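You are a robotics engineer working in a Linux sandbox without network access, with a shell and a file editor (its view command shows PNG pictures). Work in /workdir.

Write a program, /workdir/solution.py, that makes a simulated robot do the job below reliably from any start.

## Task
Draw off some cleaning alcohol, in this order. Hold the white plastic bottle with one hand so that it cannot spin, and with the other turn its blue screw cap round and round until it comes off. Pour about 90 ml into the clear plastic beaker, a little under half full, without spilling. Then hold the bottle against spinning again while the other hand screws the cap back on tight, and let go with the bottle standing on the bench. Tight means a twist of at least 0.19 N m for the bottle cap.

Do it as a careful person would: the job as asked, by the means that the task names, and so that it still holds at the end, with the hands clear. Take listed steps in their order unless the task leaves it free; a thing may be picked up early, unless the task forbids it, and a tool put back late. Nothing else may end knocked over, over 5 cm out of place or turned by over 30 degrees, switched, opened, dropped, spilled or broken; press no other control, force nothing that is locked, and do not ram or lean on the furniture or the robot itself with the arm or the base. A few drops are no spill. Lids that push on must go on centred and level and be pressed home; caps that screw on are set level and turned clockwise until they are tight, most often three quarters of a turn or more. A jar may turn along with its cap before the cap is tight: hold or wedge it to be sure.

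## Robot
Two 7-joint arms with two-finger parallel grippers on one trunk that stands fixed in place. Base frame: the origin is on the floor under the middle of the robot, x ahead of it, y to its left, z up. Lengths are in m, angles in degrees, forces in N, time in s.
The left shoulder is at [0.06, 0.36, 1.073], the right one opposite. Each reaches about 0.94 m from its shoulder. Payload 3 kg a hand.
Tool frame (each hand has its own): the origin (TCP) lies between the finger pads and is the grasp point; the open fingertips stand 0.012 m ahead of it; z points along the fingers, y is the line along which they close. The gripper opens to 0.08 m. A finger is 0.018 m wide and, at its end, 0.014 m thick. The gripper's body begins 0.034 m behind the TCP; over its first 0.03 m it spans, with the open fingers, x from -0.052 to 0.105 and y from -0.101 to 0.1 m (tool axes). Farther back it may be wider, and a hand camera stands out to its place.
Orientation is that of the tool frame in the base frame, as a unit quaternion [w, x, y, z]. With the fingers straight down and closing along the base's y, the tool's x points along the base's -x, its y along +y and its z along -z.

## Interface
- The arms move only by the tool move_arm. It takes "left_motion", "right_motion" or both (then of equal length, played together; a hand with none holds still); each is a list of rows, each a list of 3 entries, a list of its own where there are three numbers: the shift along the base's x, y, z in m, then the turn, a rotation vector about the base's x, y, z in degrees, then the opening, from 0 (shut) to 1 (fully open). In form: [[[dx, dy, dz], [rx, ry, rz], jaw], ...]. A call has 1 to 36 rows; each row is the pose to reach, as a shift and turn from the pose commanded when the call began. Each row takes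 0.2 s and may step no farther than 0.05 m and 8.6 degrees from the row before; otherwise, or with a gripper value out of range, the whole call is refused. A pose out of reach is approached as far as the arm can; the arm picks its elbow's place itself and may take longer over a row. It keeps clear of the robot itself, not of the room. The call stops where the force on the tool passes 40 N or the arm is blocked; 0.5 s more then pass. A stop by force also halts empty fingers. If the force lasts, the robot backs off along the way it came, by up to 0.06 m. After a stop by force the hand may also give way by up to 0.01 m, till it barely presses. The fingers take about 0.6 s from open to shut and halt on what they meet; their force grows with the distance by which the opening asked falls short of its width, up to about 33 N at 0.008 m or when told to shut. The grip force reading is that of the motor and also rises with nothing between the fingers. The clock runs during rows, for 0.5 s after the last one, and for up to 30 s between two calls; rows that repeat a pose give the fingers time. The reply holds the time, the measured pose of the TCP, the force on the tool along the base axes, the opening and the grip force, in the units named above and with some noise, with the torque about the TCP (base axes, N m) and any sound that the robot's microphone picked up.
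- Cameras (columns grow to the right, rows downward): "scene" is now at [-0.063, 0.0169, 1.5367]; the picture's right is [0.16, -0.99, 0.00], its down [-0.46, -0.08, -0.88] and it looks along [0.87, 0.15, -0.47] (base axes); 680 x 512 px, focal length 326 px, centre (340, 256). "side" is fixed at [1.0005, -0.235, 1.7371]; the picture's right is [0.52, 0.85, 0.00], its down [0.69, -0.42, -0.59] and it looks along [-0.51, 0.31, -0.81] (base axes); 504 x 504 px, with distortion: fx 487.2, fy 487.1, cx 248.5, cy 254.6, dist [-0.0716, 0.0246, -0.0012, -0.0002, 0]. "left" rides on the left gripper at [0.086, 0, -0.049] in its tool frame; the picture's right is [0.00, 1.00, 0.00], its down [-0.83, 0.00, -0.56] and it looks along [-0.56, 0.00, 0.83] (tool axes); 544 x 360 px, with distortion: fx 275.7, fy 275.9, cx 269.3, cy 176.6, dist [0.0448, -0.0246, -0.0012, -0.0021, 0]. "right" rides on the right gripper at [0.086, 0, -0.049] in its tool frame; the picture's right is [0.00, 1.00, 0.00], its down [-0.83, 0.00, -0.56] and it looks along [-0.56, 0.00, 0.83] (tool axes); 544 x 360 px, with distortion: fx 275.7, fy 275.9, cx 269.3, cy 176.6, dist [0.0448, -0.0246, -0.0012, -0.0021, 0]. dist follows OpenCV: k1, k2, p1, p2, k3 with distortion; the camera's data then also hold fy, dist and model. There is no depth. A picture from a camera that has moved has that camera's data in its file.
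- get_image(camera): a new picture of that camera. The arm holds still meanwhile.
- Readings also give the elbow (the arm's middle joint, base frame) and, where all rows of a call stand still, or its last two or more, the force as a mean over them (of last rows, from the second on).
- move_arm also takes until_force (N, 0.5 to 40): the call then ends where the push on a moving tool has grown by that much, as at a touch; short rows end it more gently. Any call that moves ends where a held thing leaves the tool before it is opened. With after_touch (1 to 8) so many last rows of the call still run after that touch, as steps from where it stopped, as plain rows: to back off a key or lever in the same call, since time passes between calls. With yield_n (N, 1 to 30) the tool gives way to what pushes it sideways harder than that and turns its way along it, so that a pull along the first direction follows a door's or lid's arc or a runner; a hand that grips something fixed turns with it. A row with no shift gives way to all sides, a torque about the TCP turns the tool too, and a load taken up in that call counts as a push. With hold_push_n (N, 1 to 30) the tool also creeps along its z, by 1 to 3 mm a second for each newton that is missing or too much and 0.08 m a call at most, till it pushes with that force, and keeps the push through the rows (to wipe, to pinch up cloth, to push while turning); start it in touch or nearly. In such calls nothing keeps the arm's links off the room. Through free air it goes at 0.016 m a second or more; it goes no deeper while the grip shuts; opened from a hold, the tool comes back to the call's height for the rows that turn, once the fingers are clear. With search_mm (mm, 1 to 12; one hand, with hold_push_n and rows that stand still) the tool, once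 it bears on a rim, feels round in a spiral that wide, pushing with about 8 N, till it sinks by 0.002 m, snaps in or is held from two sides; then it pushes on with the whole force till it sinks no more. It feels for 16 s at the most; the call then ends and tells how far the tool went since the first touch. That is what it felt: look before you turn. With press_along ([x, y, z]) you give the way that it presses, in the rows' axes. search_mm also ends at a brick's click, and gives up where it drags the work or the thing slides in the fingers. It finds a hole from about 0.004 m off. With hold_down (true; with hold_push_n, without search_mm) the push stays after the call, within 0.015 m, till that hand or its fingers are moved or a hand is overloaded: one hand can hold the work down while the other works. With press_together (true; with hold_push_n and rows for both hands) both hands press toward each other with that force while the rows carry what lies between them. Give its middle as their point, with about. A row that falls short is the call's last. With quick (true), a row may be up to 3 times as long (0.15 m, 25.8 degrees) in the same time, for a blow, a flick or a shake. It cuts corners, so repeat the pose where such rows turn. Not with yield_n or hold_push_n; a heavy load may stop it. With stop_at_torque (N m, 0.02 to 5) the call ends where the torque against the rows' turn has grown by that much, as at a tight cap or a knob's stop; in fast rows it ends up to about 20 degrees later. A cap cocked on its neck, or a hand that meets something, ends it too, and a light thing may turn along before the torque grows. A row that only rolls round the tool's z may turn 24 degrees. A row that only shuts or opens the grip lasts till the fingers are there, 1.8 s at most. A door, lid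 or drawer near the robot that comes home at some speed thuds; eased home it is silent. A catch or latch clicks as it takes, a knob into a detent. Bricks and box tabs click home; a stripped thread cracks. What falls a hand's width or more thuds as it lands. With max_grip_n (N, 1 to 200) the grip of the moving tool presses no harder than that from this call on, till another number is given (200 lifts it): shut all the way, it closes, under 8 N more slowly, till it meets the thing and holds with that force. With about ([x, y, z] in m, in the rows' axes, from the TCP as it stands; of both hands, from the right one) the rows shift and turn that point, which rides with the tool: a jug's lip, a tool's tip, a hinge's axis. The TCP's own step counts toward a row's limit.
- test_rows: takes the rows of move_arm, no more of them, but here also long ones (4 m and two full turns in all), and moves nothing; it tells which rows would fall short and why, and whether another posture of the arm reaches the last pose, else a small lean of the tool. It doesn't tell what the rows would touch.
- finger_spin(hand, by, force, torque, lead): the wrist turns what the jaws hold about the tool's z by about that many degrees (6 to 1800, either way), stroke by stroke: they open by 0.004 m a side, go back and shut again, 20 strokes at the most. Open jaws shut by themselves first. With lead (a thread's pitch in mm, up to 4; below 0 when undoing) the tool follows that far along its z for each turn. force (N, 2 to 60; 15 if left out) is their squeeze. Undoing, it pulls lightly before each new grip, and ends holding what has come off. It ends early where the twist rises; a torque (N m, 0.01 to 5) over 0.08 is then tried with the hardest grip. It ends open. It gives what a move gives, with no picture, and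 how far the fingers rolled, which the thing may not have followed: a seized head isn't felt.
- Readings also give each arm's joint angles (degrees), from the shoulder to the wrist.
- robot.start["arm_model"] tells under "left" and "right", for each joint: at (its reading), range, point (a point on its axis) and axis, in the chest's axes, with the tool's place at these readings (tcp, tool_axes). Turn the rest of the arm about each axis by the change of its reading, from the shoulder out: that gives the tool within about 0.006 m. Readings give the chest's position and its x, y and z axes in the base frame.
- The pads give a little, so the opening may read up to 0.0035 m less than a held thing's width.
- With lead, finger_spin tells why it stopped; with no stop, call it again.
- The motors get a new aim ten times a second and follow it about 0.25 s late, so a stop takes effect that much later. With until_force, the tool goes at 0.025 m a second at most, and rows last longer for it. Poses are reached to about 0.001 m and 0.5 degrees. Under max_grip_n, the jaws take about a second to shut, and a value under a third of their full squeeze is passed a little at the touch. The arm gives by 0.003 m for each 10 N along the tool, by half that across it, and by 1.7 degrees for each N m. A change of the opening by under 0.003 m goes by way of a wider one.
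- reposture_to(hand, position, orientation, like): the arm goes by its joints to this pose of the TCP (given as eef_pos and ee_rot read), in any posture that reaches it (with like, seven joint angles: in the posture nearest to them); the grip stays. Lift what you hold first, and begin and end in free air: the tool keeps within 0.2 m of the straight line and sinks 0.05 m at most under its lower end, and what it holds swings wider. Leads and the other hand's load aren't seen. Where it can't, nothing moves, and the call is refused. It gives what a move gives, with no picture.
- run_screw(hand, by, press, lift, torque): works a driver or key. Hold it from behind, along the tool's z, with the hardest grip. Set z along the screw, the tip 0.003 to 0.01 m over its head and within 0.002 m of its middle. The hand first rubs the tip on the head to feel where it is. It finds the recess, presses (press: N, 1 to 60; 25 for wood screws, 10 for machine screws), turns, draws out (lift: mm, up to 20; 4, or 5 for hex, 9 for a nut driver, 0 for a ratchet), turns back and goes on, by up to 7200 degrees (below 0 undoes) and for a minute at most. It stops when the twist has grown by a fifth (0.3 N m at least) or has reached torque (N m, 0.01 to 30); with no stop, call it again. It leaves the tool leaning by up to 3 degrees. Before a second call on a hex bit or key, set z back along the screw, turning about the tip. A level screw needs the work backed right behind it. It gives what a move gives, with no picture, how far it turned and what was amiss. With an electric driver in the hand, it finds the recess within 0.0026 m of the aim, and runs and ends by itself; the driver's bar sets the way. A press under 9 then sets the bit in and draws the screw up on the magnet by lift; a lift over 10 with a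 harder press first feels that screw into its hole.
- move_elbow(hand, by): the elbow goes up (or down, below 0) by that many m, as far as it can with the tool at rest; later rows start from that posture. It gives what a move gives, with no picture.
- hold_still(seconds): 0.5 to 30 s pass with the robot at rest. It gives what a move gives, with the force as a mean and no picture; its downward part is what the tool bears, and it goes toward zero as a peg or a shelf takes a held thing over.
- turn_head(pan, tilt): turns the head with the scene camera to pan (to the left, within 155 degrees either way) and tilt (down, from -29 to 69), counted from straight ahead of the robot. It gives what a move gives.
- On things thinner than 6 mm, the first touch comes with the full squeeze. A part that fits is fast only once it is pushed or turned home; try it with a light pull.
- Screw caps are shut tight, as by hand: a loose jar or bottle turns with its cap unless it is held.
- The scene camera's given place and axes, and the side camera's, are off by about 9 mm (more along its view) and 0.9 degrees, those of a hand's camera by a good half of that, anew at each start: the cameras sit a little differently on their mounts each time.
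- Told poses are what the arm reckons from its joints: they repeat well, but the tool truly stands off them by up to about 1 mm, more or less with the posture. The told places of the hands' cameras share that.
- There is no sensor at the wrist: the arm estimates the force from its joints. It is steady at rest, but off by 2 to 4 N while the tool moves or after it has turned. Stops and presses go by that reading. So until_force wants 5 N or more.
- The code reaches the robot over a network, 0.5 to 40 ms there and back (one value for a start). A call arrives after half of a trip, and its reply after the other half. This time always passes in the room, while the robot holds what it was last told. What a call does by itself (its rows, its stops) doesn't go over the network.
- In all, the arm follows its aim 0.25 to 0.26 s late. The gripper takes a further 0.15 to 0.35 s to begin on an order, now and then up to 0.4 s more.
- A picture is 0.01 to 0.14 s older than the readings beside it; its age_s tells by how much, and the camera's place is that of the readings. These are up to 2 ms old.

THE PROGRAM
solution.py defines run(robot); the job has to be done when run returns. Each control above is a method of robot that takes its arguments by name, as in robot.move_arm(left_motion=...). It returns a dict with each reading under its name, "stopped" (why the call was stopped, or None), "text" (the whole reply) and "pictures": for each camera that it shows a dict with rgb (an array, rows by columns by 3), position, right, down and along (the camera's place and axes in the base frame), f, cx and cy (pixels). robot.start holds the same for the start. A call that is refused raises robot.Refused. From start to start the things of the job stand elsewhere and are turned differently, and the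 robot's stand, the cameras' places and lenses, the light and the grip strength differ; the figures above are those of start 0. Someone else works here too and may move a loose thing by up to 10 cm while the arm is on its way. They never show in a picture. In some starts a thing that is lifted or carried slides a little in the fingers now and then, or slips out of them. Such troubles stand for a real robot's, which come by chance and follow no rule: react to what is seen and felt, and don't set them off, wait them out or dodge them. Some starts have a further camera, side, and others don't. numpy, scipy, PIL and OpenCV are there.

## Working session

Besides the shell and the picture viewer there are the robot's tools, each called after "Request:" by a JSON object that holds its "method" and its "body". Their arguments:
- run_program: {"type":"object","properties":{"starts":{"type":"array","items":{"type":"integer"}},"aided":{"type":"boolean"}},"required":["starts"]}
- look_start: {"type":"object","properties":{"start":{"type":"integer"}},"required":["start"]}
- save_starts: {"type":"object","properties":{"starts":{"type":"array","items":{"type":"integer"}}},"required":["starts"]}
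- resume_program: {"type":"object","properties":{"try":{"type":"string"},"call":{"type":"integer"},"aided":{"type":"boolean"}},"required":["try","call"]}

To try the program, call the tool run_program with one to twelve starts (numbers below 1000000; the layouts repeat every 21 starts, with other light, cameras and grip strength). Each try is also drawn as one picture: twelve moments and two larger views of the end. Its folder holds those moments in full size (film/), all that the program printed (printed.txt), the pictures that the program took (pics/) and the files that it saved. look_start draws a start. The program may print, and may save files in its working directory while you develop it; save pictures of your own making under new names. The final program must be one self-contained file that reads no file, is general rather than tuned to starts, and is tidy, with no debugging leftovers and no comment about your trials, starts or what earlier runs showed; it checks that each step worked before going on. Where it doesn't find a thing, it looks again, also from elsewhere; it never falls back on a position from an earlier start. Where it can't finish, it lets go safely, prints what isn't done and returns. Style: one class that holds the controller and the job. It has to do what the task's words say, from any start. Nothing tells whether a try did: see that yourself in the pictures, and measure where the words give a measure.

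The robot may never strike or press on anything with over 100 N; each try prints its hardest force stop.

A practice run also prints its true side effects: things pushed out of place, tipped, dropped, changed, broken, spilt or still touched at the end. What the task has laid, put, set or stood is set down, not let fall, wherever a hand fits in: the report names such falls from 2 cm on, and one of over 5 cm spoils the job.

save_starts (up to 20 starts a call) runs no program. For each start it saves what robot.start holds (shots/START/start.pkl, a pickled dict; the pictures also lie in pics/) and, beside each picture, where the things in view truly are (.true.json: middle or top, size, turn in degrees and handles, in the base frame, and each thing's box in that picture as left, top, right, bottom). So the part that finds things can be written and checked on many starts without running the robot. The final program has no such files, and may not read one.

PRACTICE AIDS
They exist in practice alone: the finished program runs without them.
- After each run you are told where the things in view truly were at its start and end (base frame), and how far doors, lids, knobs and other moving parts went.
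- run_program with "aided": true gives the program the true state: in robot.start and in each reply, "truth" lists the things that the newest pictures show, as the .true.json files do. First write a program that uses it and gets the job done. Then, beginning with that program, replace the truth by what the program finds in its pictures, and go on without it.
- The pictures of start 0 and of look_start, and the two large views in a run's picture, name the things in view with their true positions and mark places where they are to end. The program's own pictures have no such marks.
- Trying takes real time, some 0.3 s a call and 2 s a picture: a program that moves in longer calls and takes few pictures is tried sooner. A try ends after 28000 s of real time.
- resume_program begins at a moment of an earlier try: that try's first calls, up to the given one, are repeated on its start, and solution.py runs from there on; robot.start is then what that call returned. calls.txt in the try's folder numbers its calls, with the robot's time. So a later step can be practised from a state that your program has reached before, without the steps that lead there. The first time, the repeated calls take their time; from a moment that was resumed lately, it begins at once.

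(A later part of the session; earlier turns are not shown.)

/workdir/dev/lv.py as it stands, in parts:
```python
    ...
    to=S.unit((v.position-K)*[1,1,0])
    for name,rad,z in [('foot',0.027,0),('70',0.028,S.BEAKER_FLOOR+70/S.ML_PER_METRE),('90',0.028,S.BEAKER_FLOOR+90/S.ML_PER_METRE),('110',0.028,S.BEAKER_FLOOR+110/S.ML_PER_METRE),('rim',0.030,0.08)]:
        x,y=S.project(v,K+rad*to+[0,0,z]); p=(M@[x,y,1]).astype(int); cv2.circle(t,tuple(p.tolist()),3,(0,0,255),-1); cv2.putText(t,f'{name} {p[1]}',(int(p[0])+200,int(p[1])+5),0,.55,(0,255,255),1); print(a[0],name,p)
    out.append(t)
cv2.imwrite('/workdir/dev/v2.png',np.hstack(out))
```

View /workdir/dev/v.png

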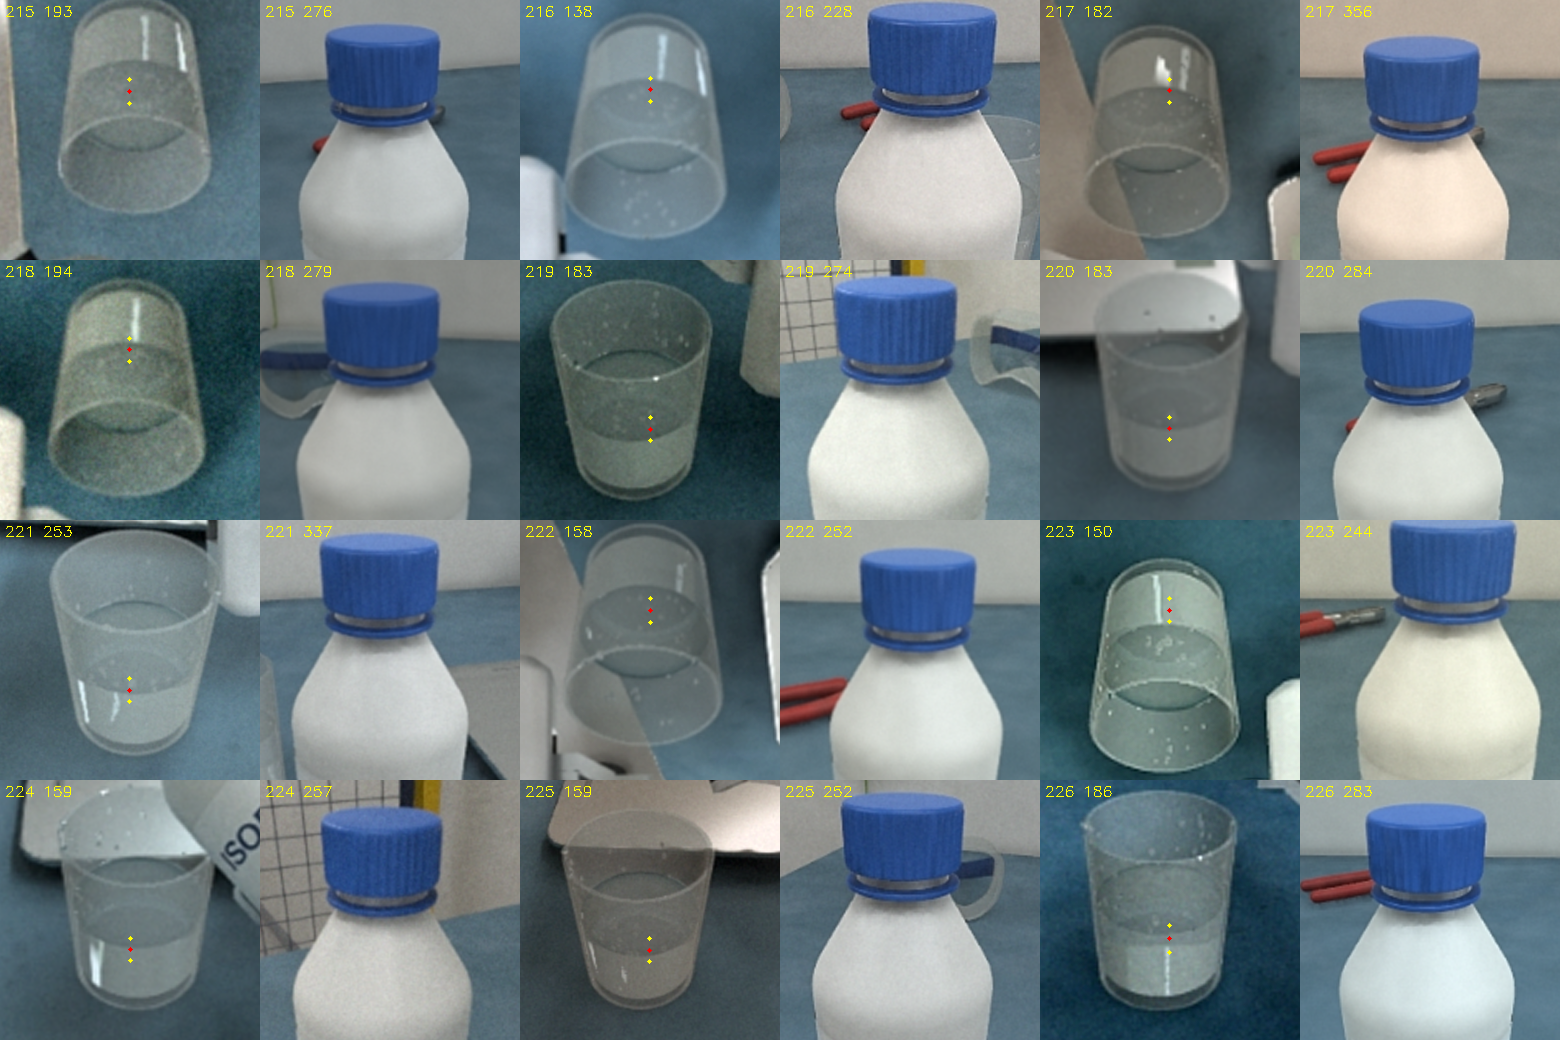

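View /workdir/runs/046_start217/film.png

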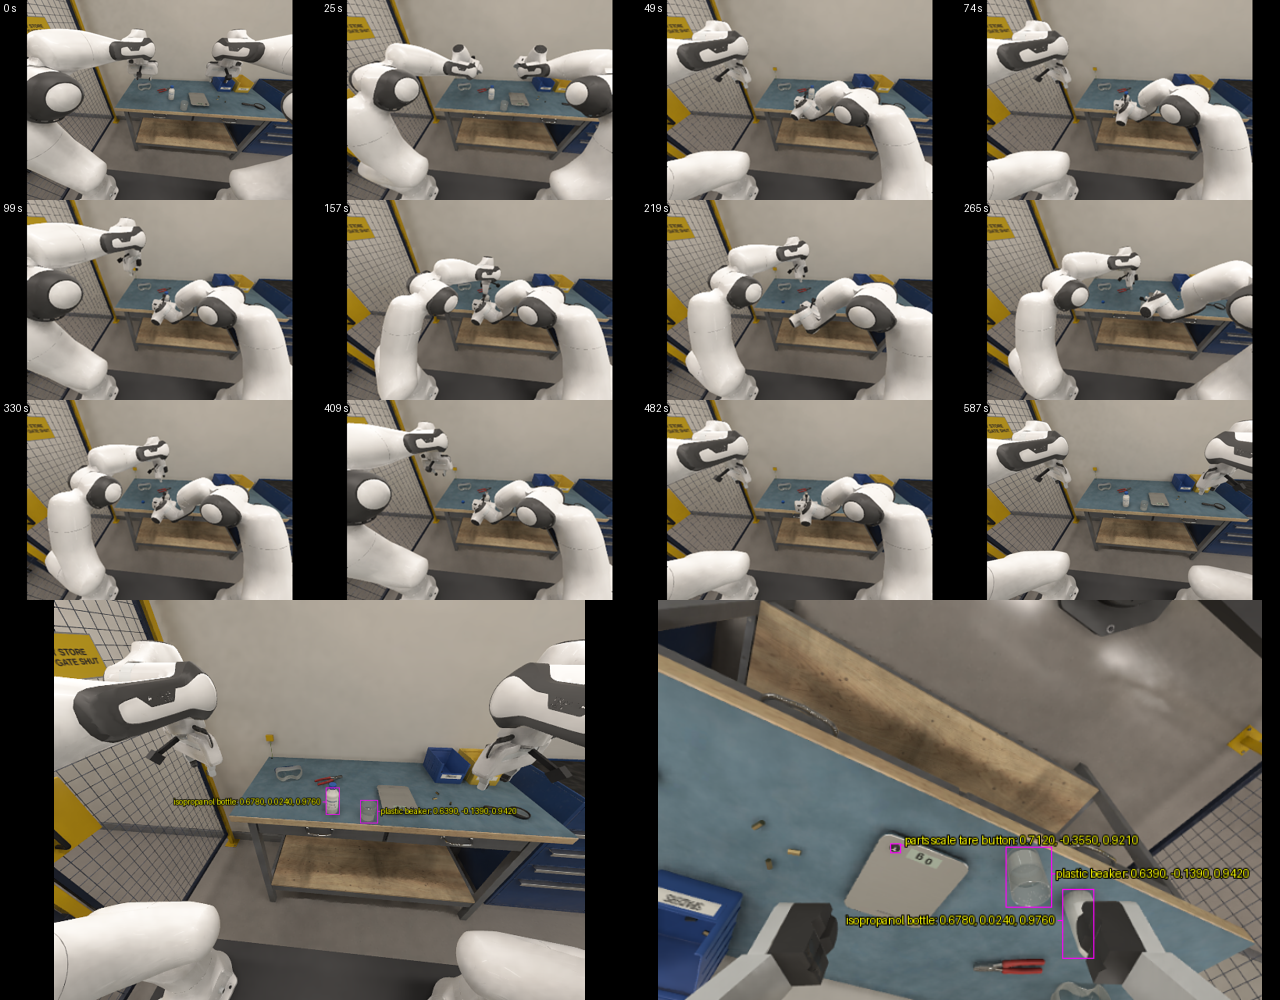

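```bash
cd /workdir && sed -i "s/('foot',0.027,0)/('foot',0.030,0)/; s/('rim',0.030,0.08)/('rim',0.0305,0.08)/; s/,0.028,S/,0.029,S/g; s/np.hstack(out))/np.vstack([np.hstack(out[:2]),np.hstack(out[2:])]))/" dev/lv.py && python dev/lv.py >/dev/null <<EOF
046_start215 193 0.661 0.078
046_start219 183 0.885 -0.022
046_start222 158 0.634 -0.181
046_start223 150 0.746 0.117
EOF
for r in 045_start205 046_start217; do echo $r; awk '{printf "%s:%s:%s ", $1,$2,substr($4,1,3)}' runs/$r/calls.txt | tr ' ' '\n' | sed -n 195,275p | tr '\n' ' '; echo; ls runs/$r/pics | grep png | tail -42 | tr '\n' ' '; echo; done
```

```text
045_start205
195:373.8:get 196:376.5:mov 197:378.0:rep 198:380.1:mov 199:380.1:get 200:382.9:mov 201:382.9:get 202:384.5:mov 203:384.5:get 204:386.8:mov 205:388.1:mov 206:389.9:mov 207:389.9:get 208:392.4:rep 209:394.2:rep 210:395.8:mov 211:395.8:get 212:398.1:mov 213:399.2:mov 214:400.1:mov 215:400.1:get 216:402.1:mov 217:403.0:mov 218:407.8:rep 219:409.3:mov 220:409.3:get 221:411.6:mov 222:412.8:mov 223:413.6:mov 224:413.6:get 225:417.8:mov 226:417.8:get 227:420.0:mov 228:421.3:mov 229:422.6:mov 230:422.6:get 231:424.5:mov 232:425.4:mov 233:428.5:mov 234:430.0:mov 235:432.1:mov 236:434.4:rep 237:435.7:mov 238:437.1:mov 239:438.0:mov 240:439.3:mov 241:439.3:get 242:443.4:mov 243:443.4:get 244:446.1:mov 245:447.0:mov 246:448.9:rep 247:450.7:rep 248:452.3:rep 249:453.9:rep 250:453.9:get 251:457.0:mov 252:457.0:get 253:459.7:mov 254:459.7:get 255:463.2:mov 256:463.2:get 257:465.5:mov 258:465.5:get 259:467.4:rep 260:467.4:get 261:470.6:mov 262:470.6:get 263:473.3:mov 264:473.3:get 265:476.8:mov 266:476.8:get 267:479.1:mov 268:479.1:get 269:484.9:rep 270:487.3:rep 271:489.3:rep 272:491.4:rep 273:493.5:mov 274:493.5:get 275:496.3:mov 
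204_right.png 207_right.png 209_right.png 211_right.png 213_right.png 223_right.png 225_right.png 230_right.png 232_right.png 234_right.png 238_right.png 242_left.png 247_left.png 252_left.png 256_left.png 258_left.png 263_left.png 274_right.png 277_right.png 284_left.png 286_left.png 288_left.png 290_left.png 292_left.png 295_right.png 297_right.png 299_right.png 301_right.png 303_right.png 310_right.png 312_right.png 314_right.png 318_right.png 322_left.png 325_left.png 331_left.png 334_left.png 337_left.png 341_left.png 345_left.png 362_right.png 364_right.png 
046_start217
195:364.8:rep 196:367.4:rep 197:369.1:mov 198:369.1:get 199:371.6:mov 200:372.7:mov 201:373.6:mov 202:373.7:get 203:376.5:mov 204:377.4:mov 205:382.2:rep 206:383.8:mov 207:384.7:mov 208:384.7:get 209:387.0:mov 210:388.2:mov 211:389.1:mov 212:389.1:get 213:393.3:mov 214:393.3:get 215:395.6:mov 216:396.9:mov 217:398.2:mov 218:398.3:get 219:400.4:mov 220:403.4:mov 221:404.9:mov 222:407.0:mov 223:408.6:rep 224:410.1:rep 225:411.4:mov 226:412.8:mov 227:413.8:mov 228:414.9:mov 229:414.9:get 230:419.1:mov 231:419.1:get 232:421.8:mov 233:423.6:rep 234:425.1:rep 235:426.7:rep 236:429.0:rep 237:429.0:get 238:432.1:mov 239:432.2:get 240:435.0:mov 241:436.0:mov 242:436.0:get 243:440.3:mov 244:441.2:mov 245:441.2:get 246:443.6:mov 247:443.6:get 248:445.4:rep 249:445.4:get 250:448.5:mov 251:448.6:get 252:451.3:mov 253:451.3:get 254:454.9:mov 255:454.9:get 256:457.2:mov 257:457.2:get 258:463.6:rep 259:466.0:rep 260:467.7:rep 261:469.4:rep 262:471.1:rep 263:473.2:mov 264:473.2:get 265:476.1:mov 266:476.1:get 267:477.7:mov 268:477.8:get 269:480.2:mov 270:481.5:mov 271:482.8:mov 272:482.9:get 273:485.6:rep 274:488.2:rep 275:490.4:mov 
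191_right.png 193_right.png 195_right.png 197_right.png 199_right.png 208_right.png 210_right.png 215_right.png 218_right.png 220_right.png 224_right.png 229_left.png 233_left.png 239_left.png 244_left.png 246_left.png 250_left.png 262_right.png 264_right.png 270_left.png 273_left.png 276_left.png 279_left.png 281_left.png 283_right.png 285_right.png 287_right.png 289_right.png 292_right.png 299_right.png 301_right.png 303_right.png 308_right.png 313_left.png 317_left.png 323_left.png 327_left.png 329_left.png 334_left.png 337_left.png 354_right.png 356_right.png 
```

View /workdir/dev/v2.png

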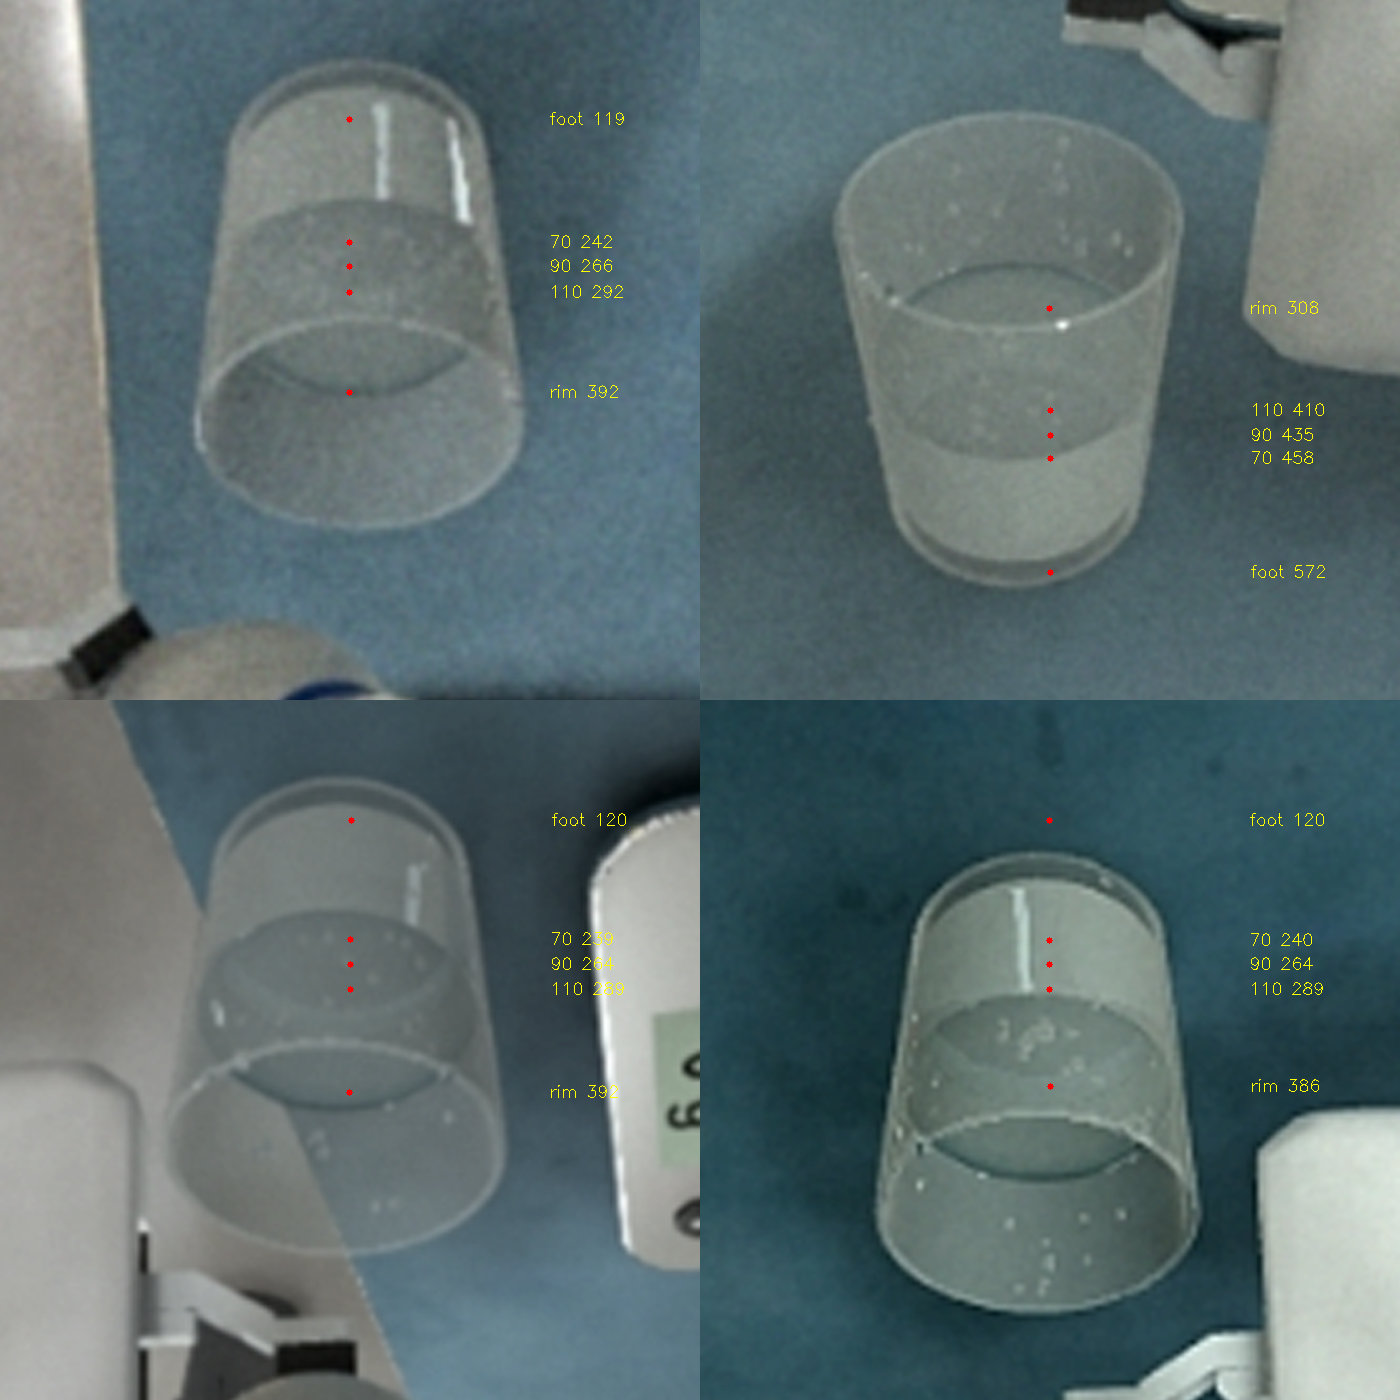

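```bash
cd /workdir && python -c "
import cv2,numpy as np
a=[['045_start205',('263_left','286_left','341_left')],['046_start217',('250_left','273_left','334_left')]]
cv2.imwrite('dev/v3.png',np.vstack([np.hstack([cv2.resize(cv2.imread(f'runs/{r}/pics/{p}.png'),(544,360)) for p in ps]) for r,ps in a]))"; md5sum solution.py
```

```text
dddf5c2c56edc1f0981fe34b5f57cf39  solution.py
```

View /workdir/dev/v3.png

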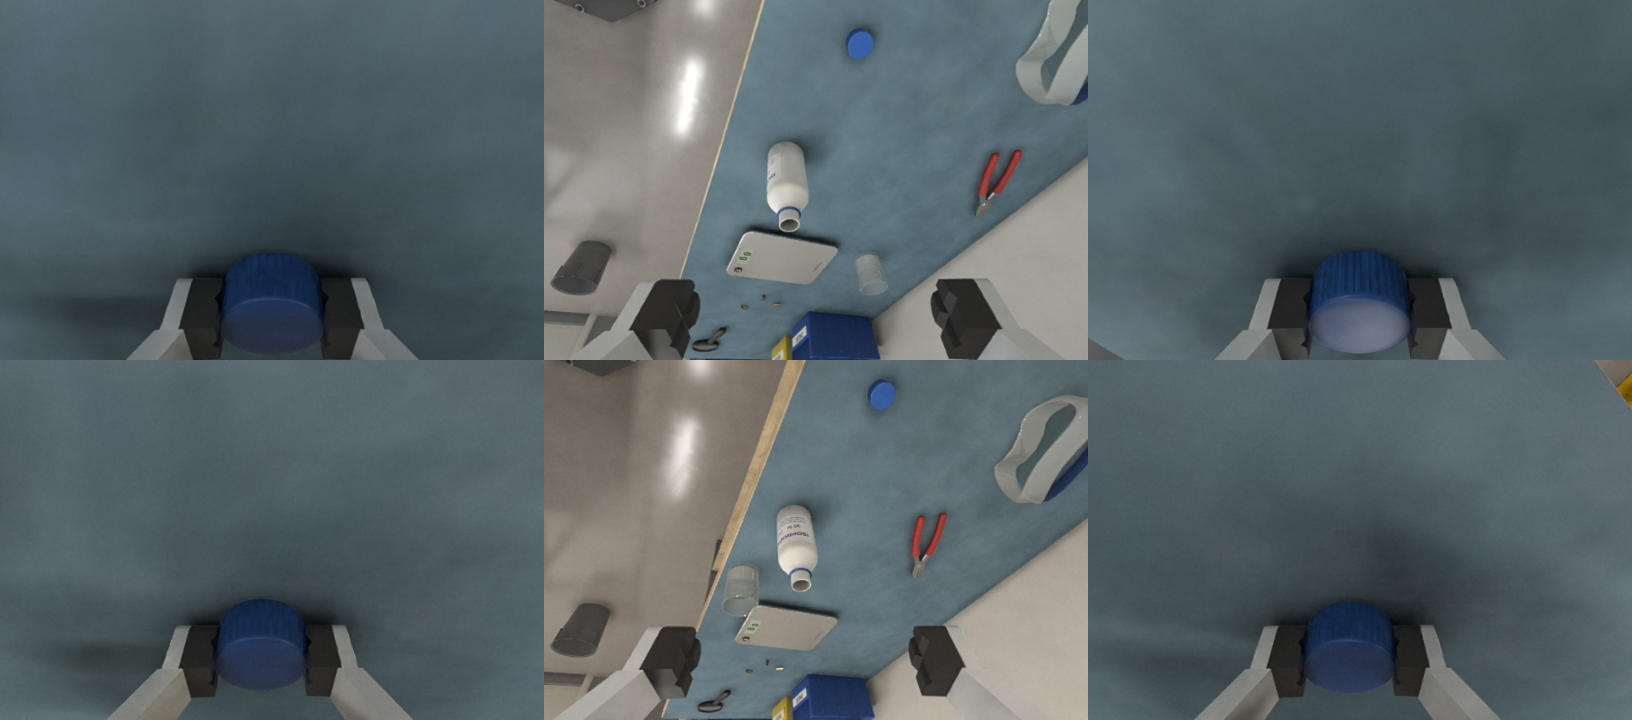

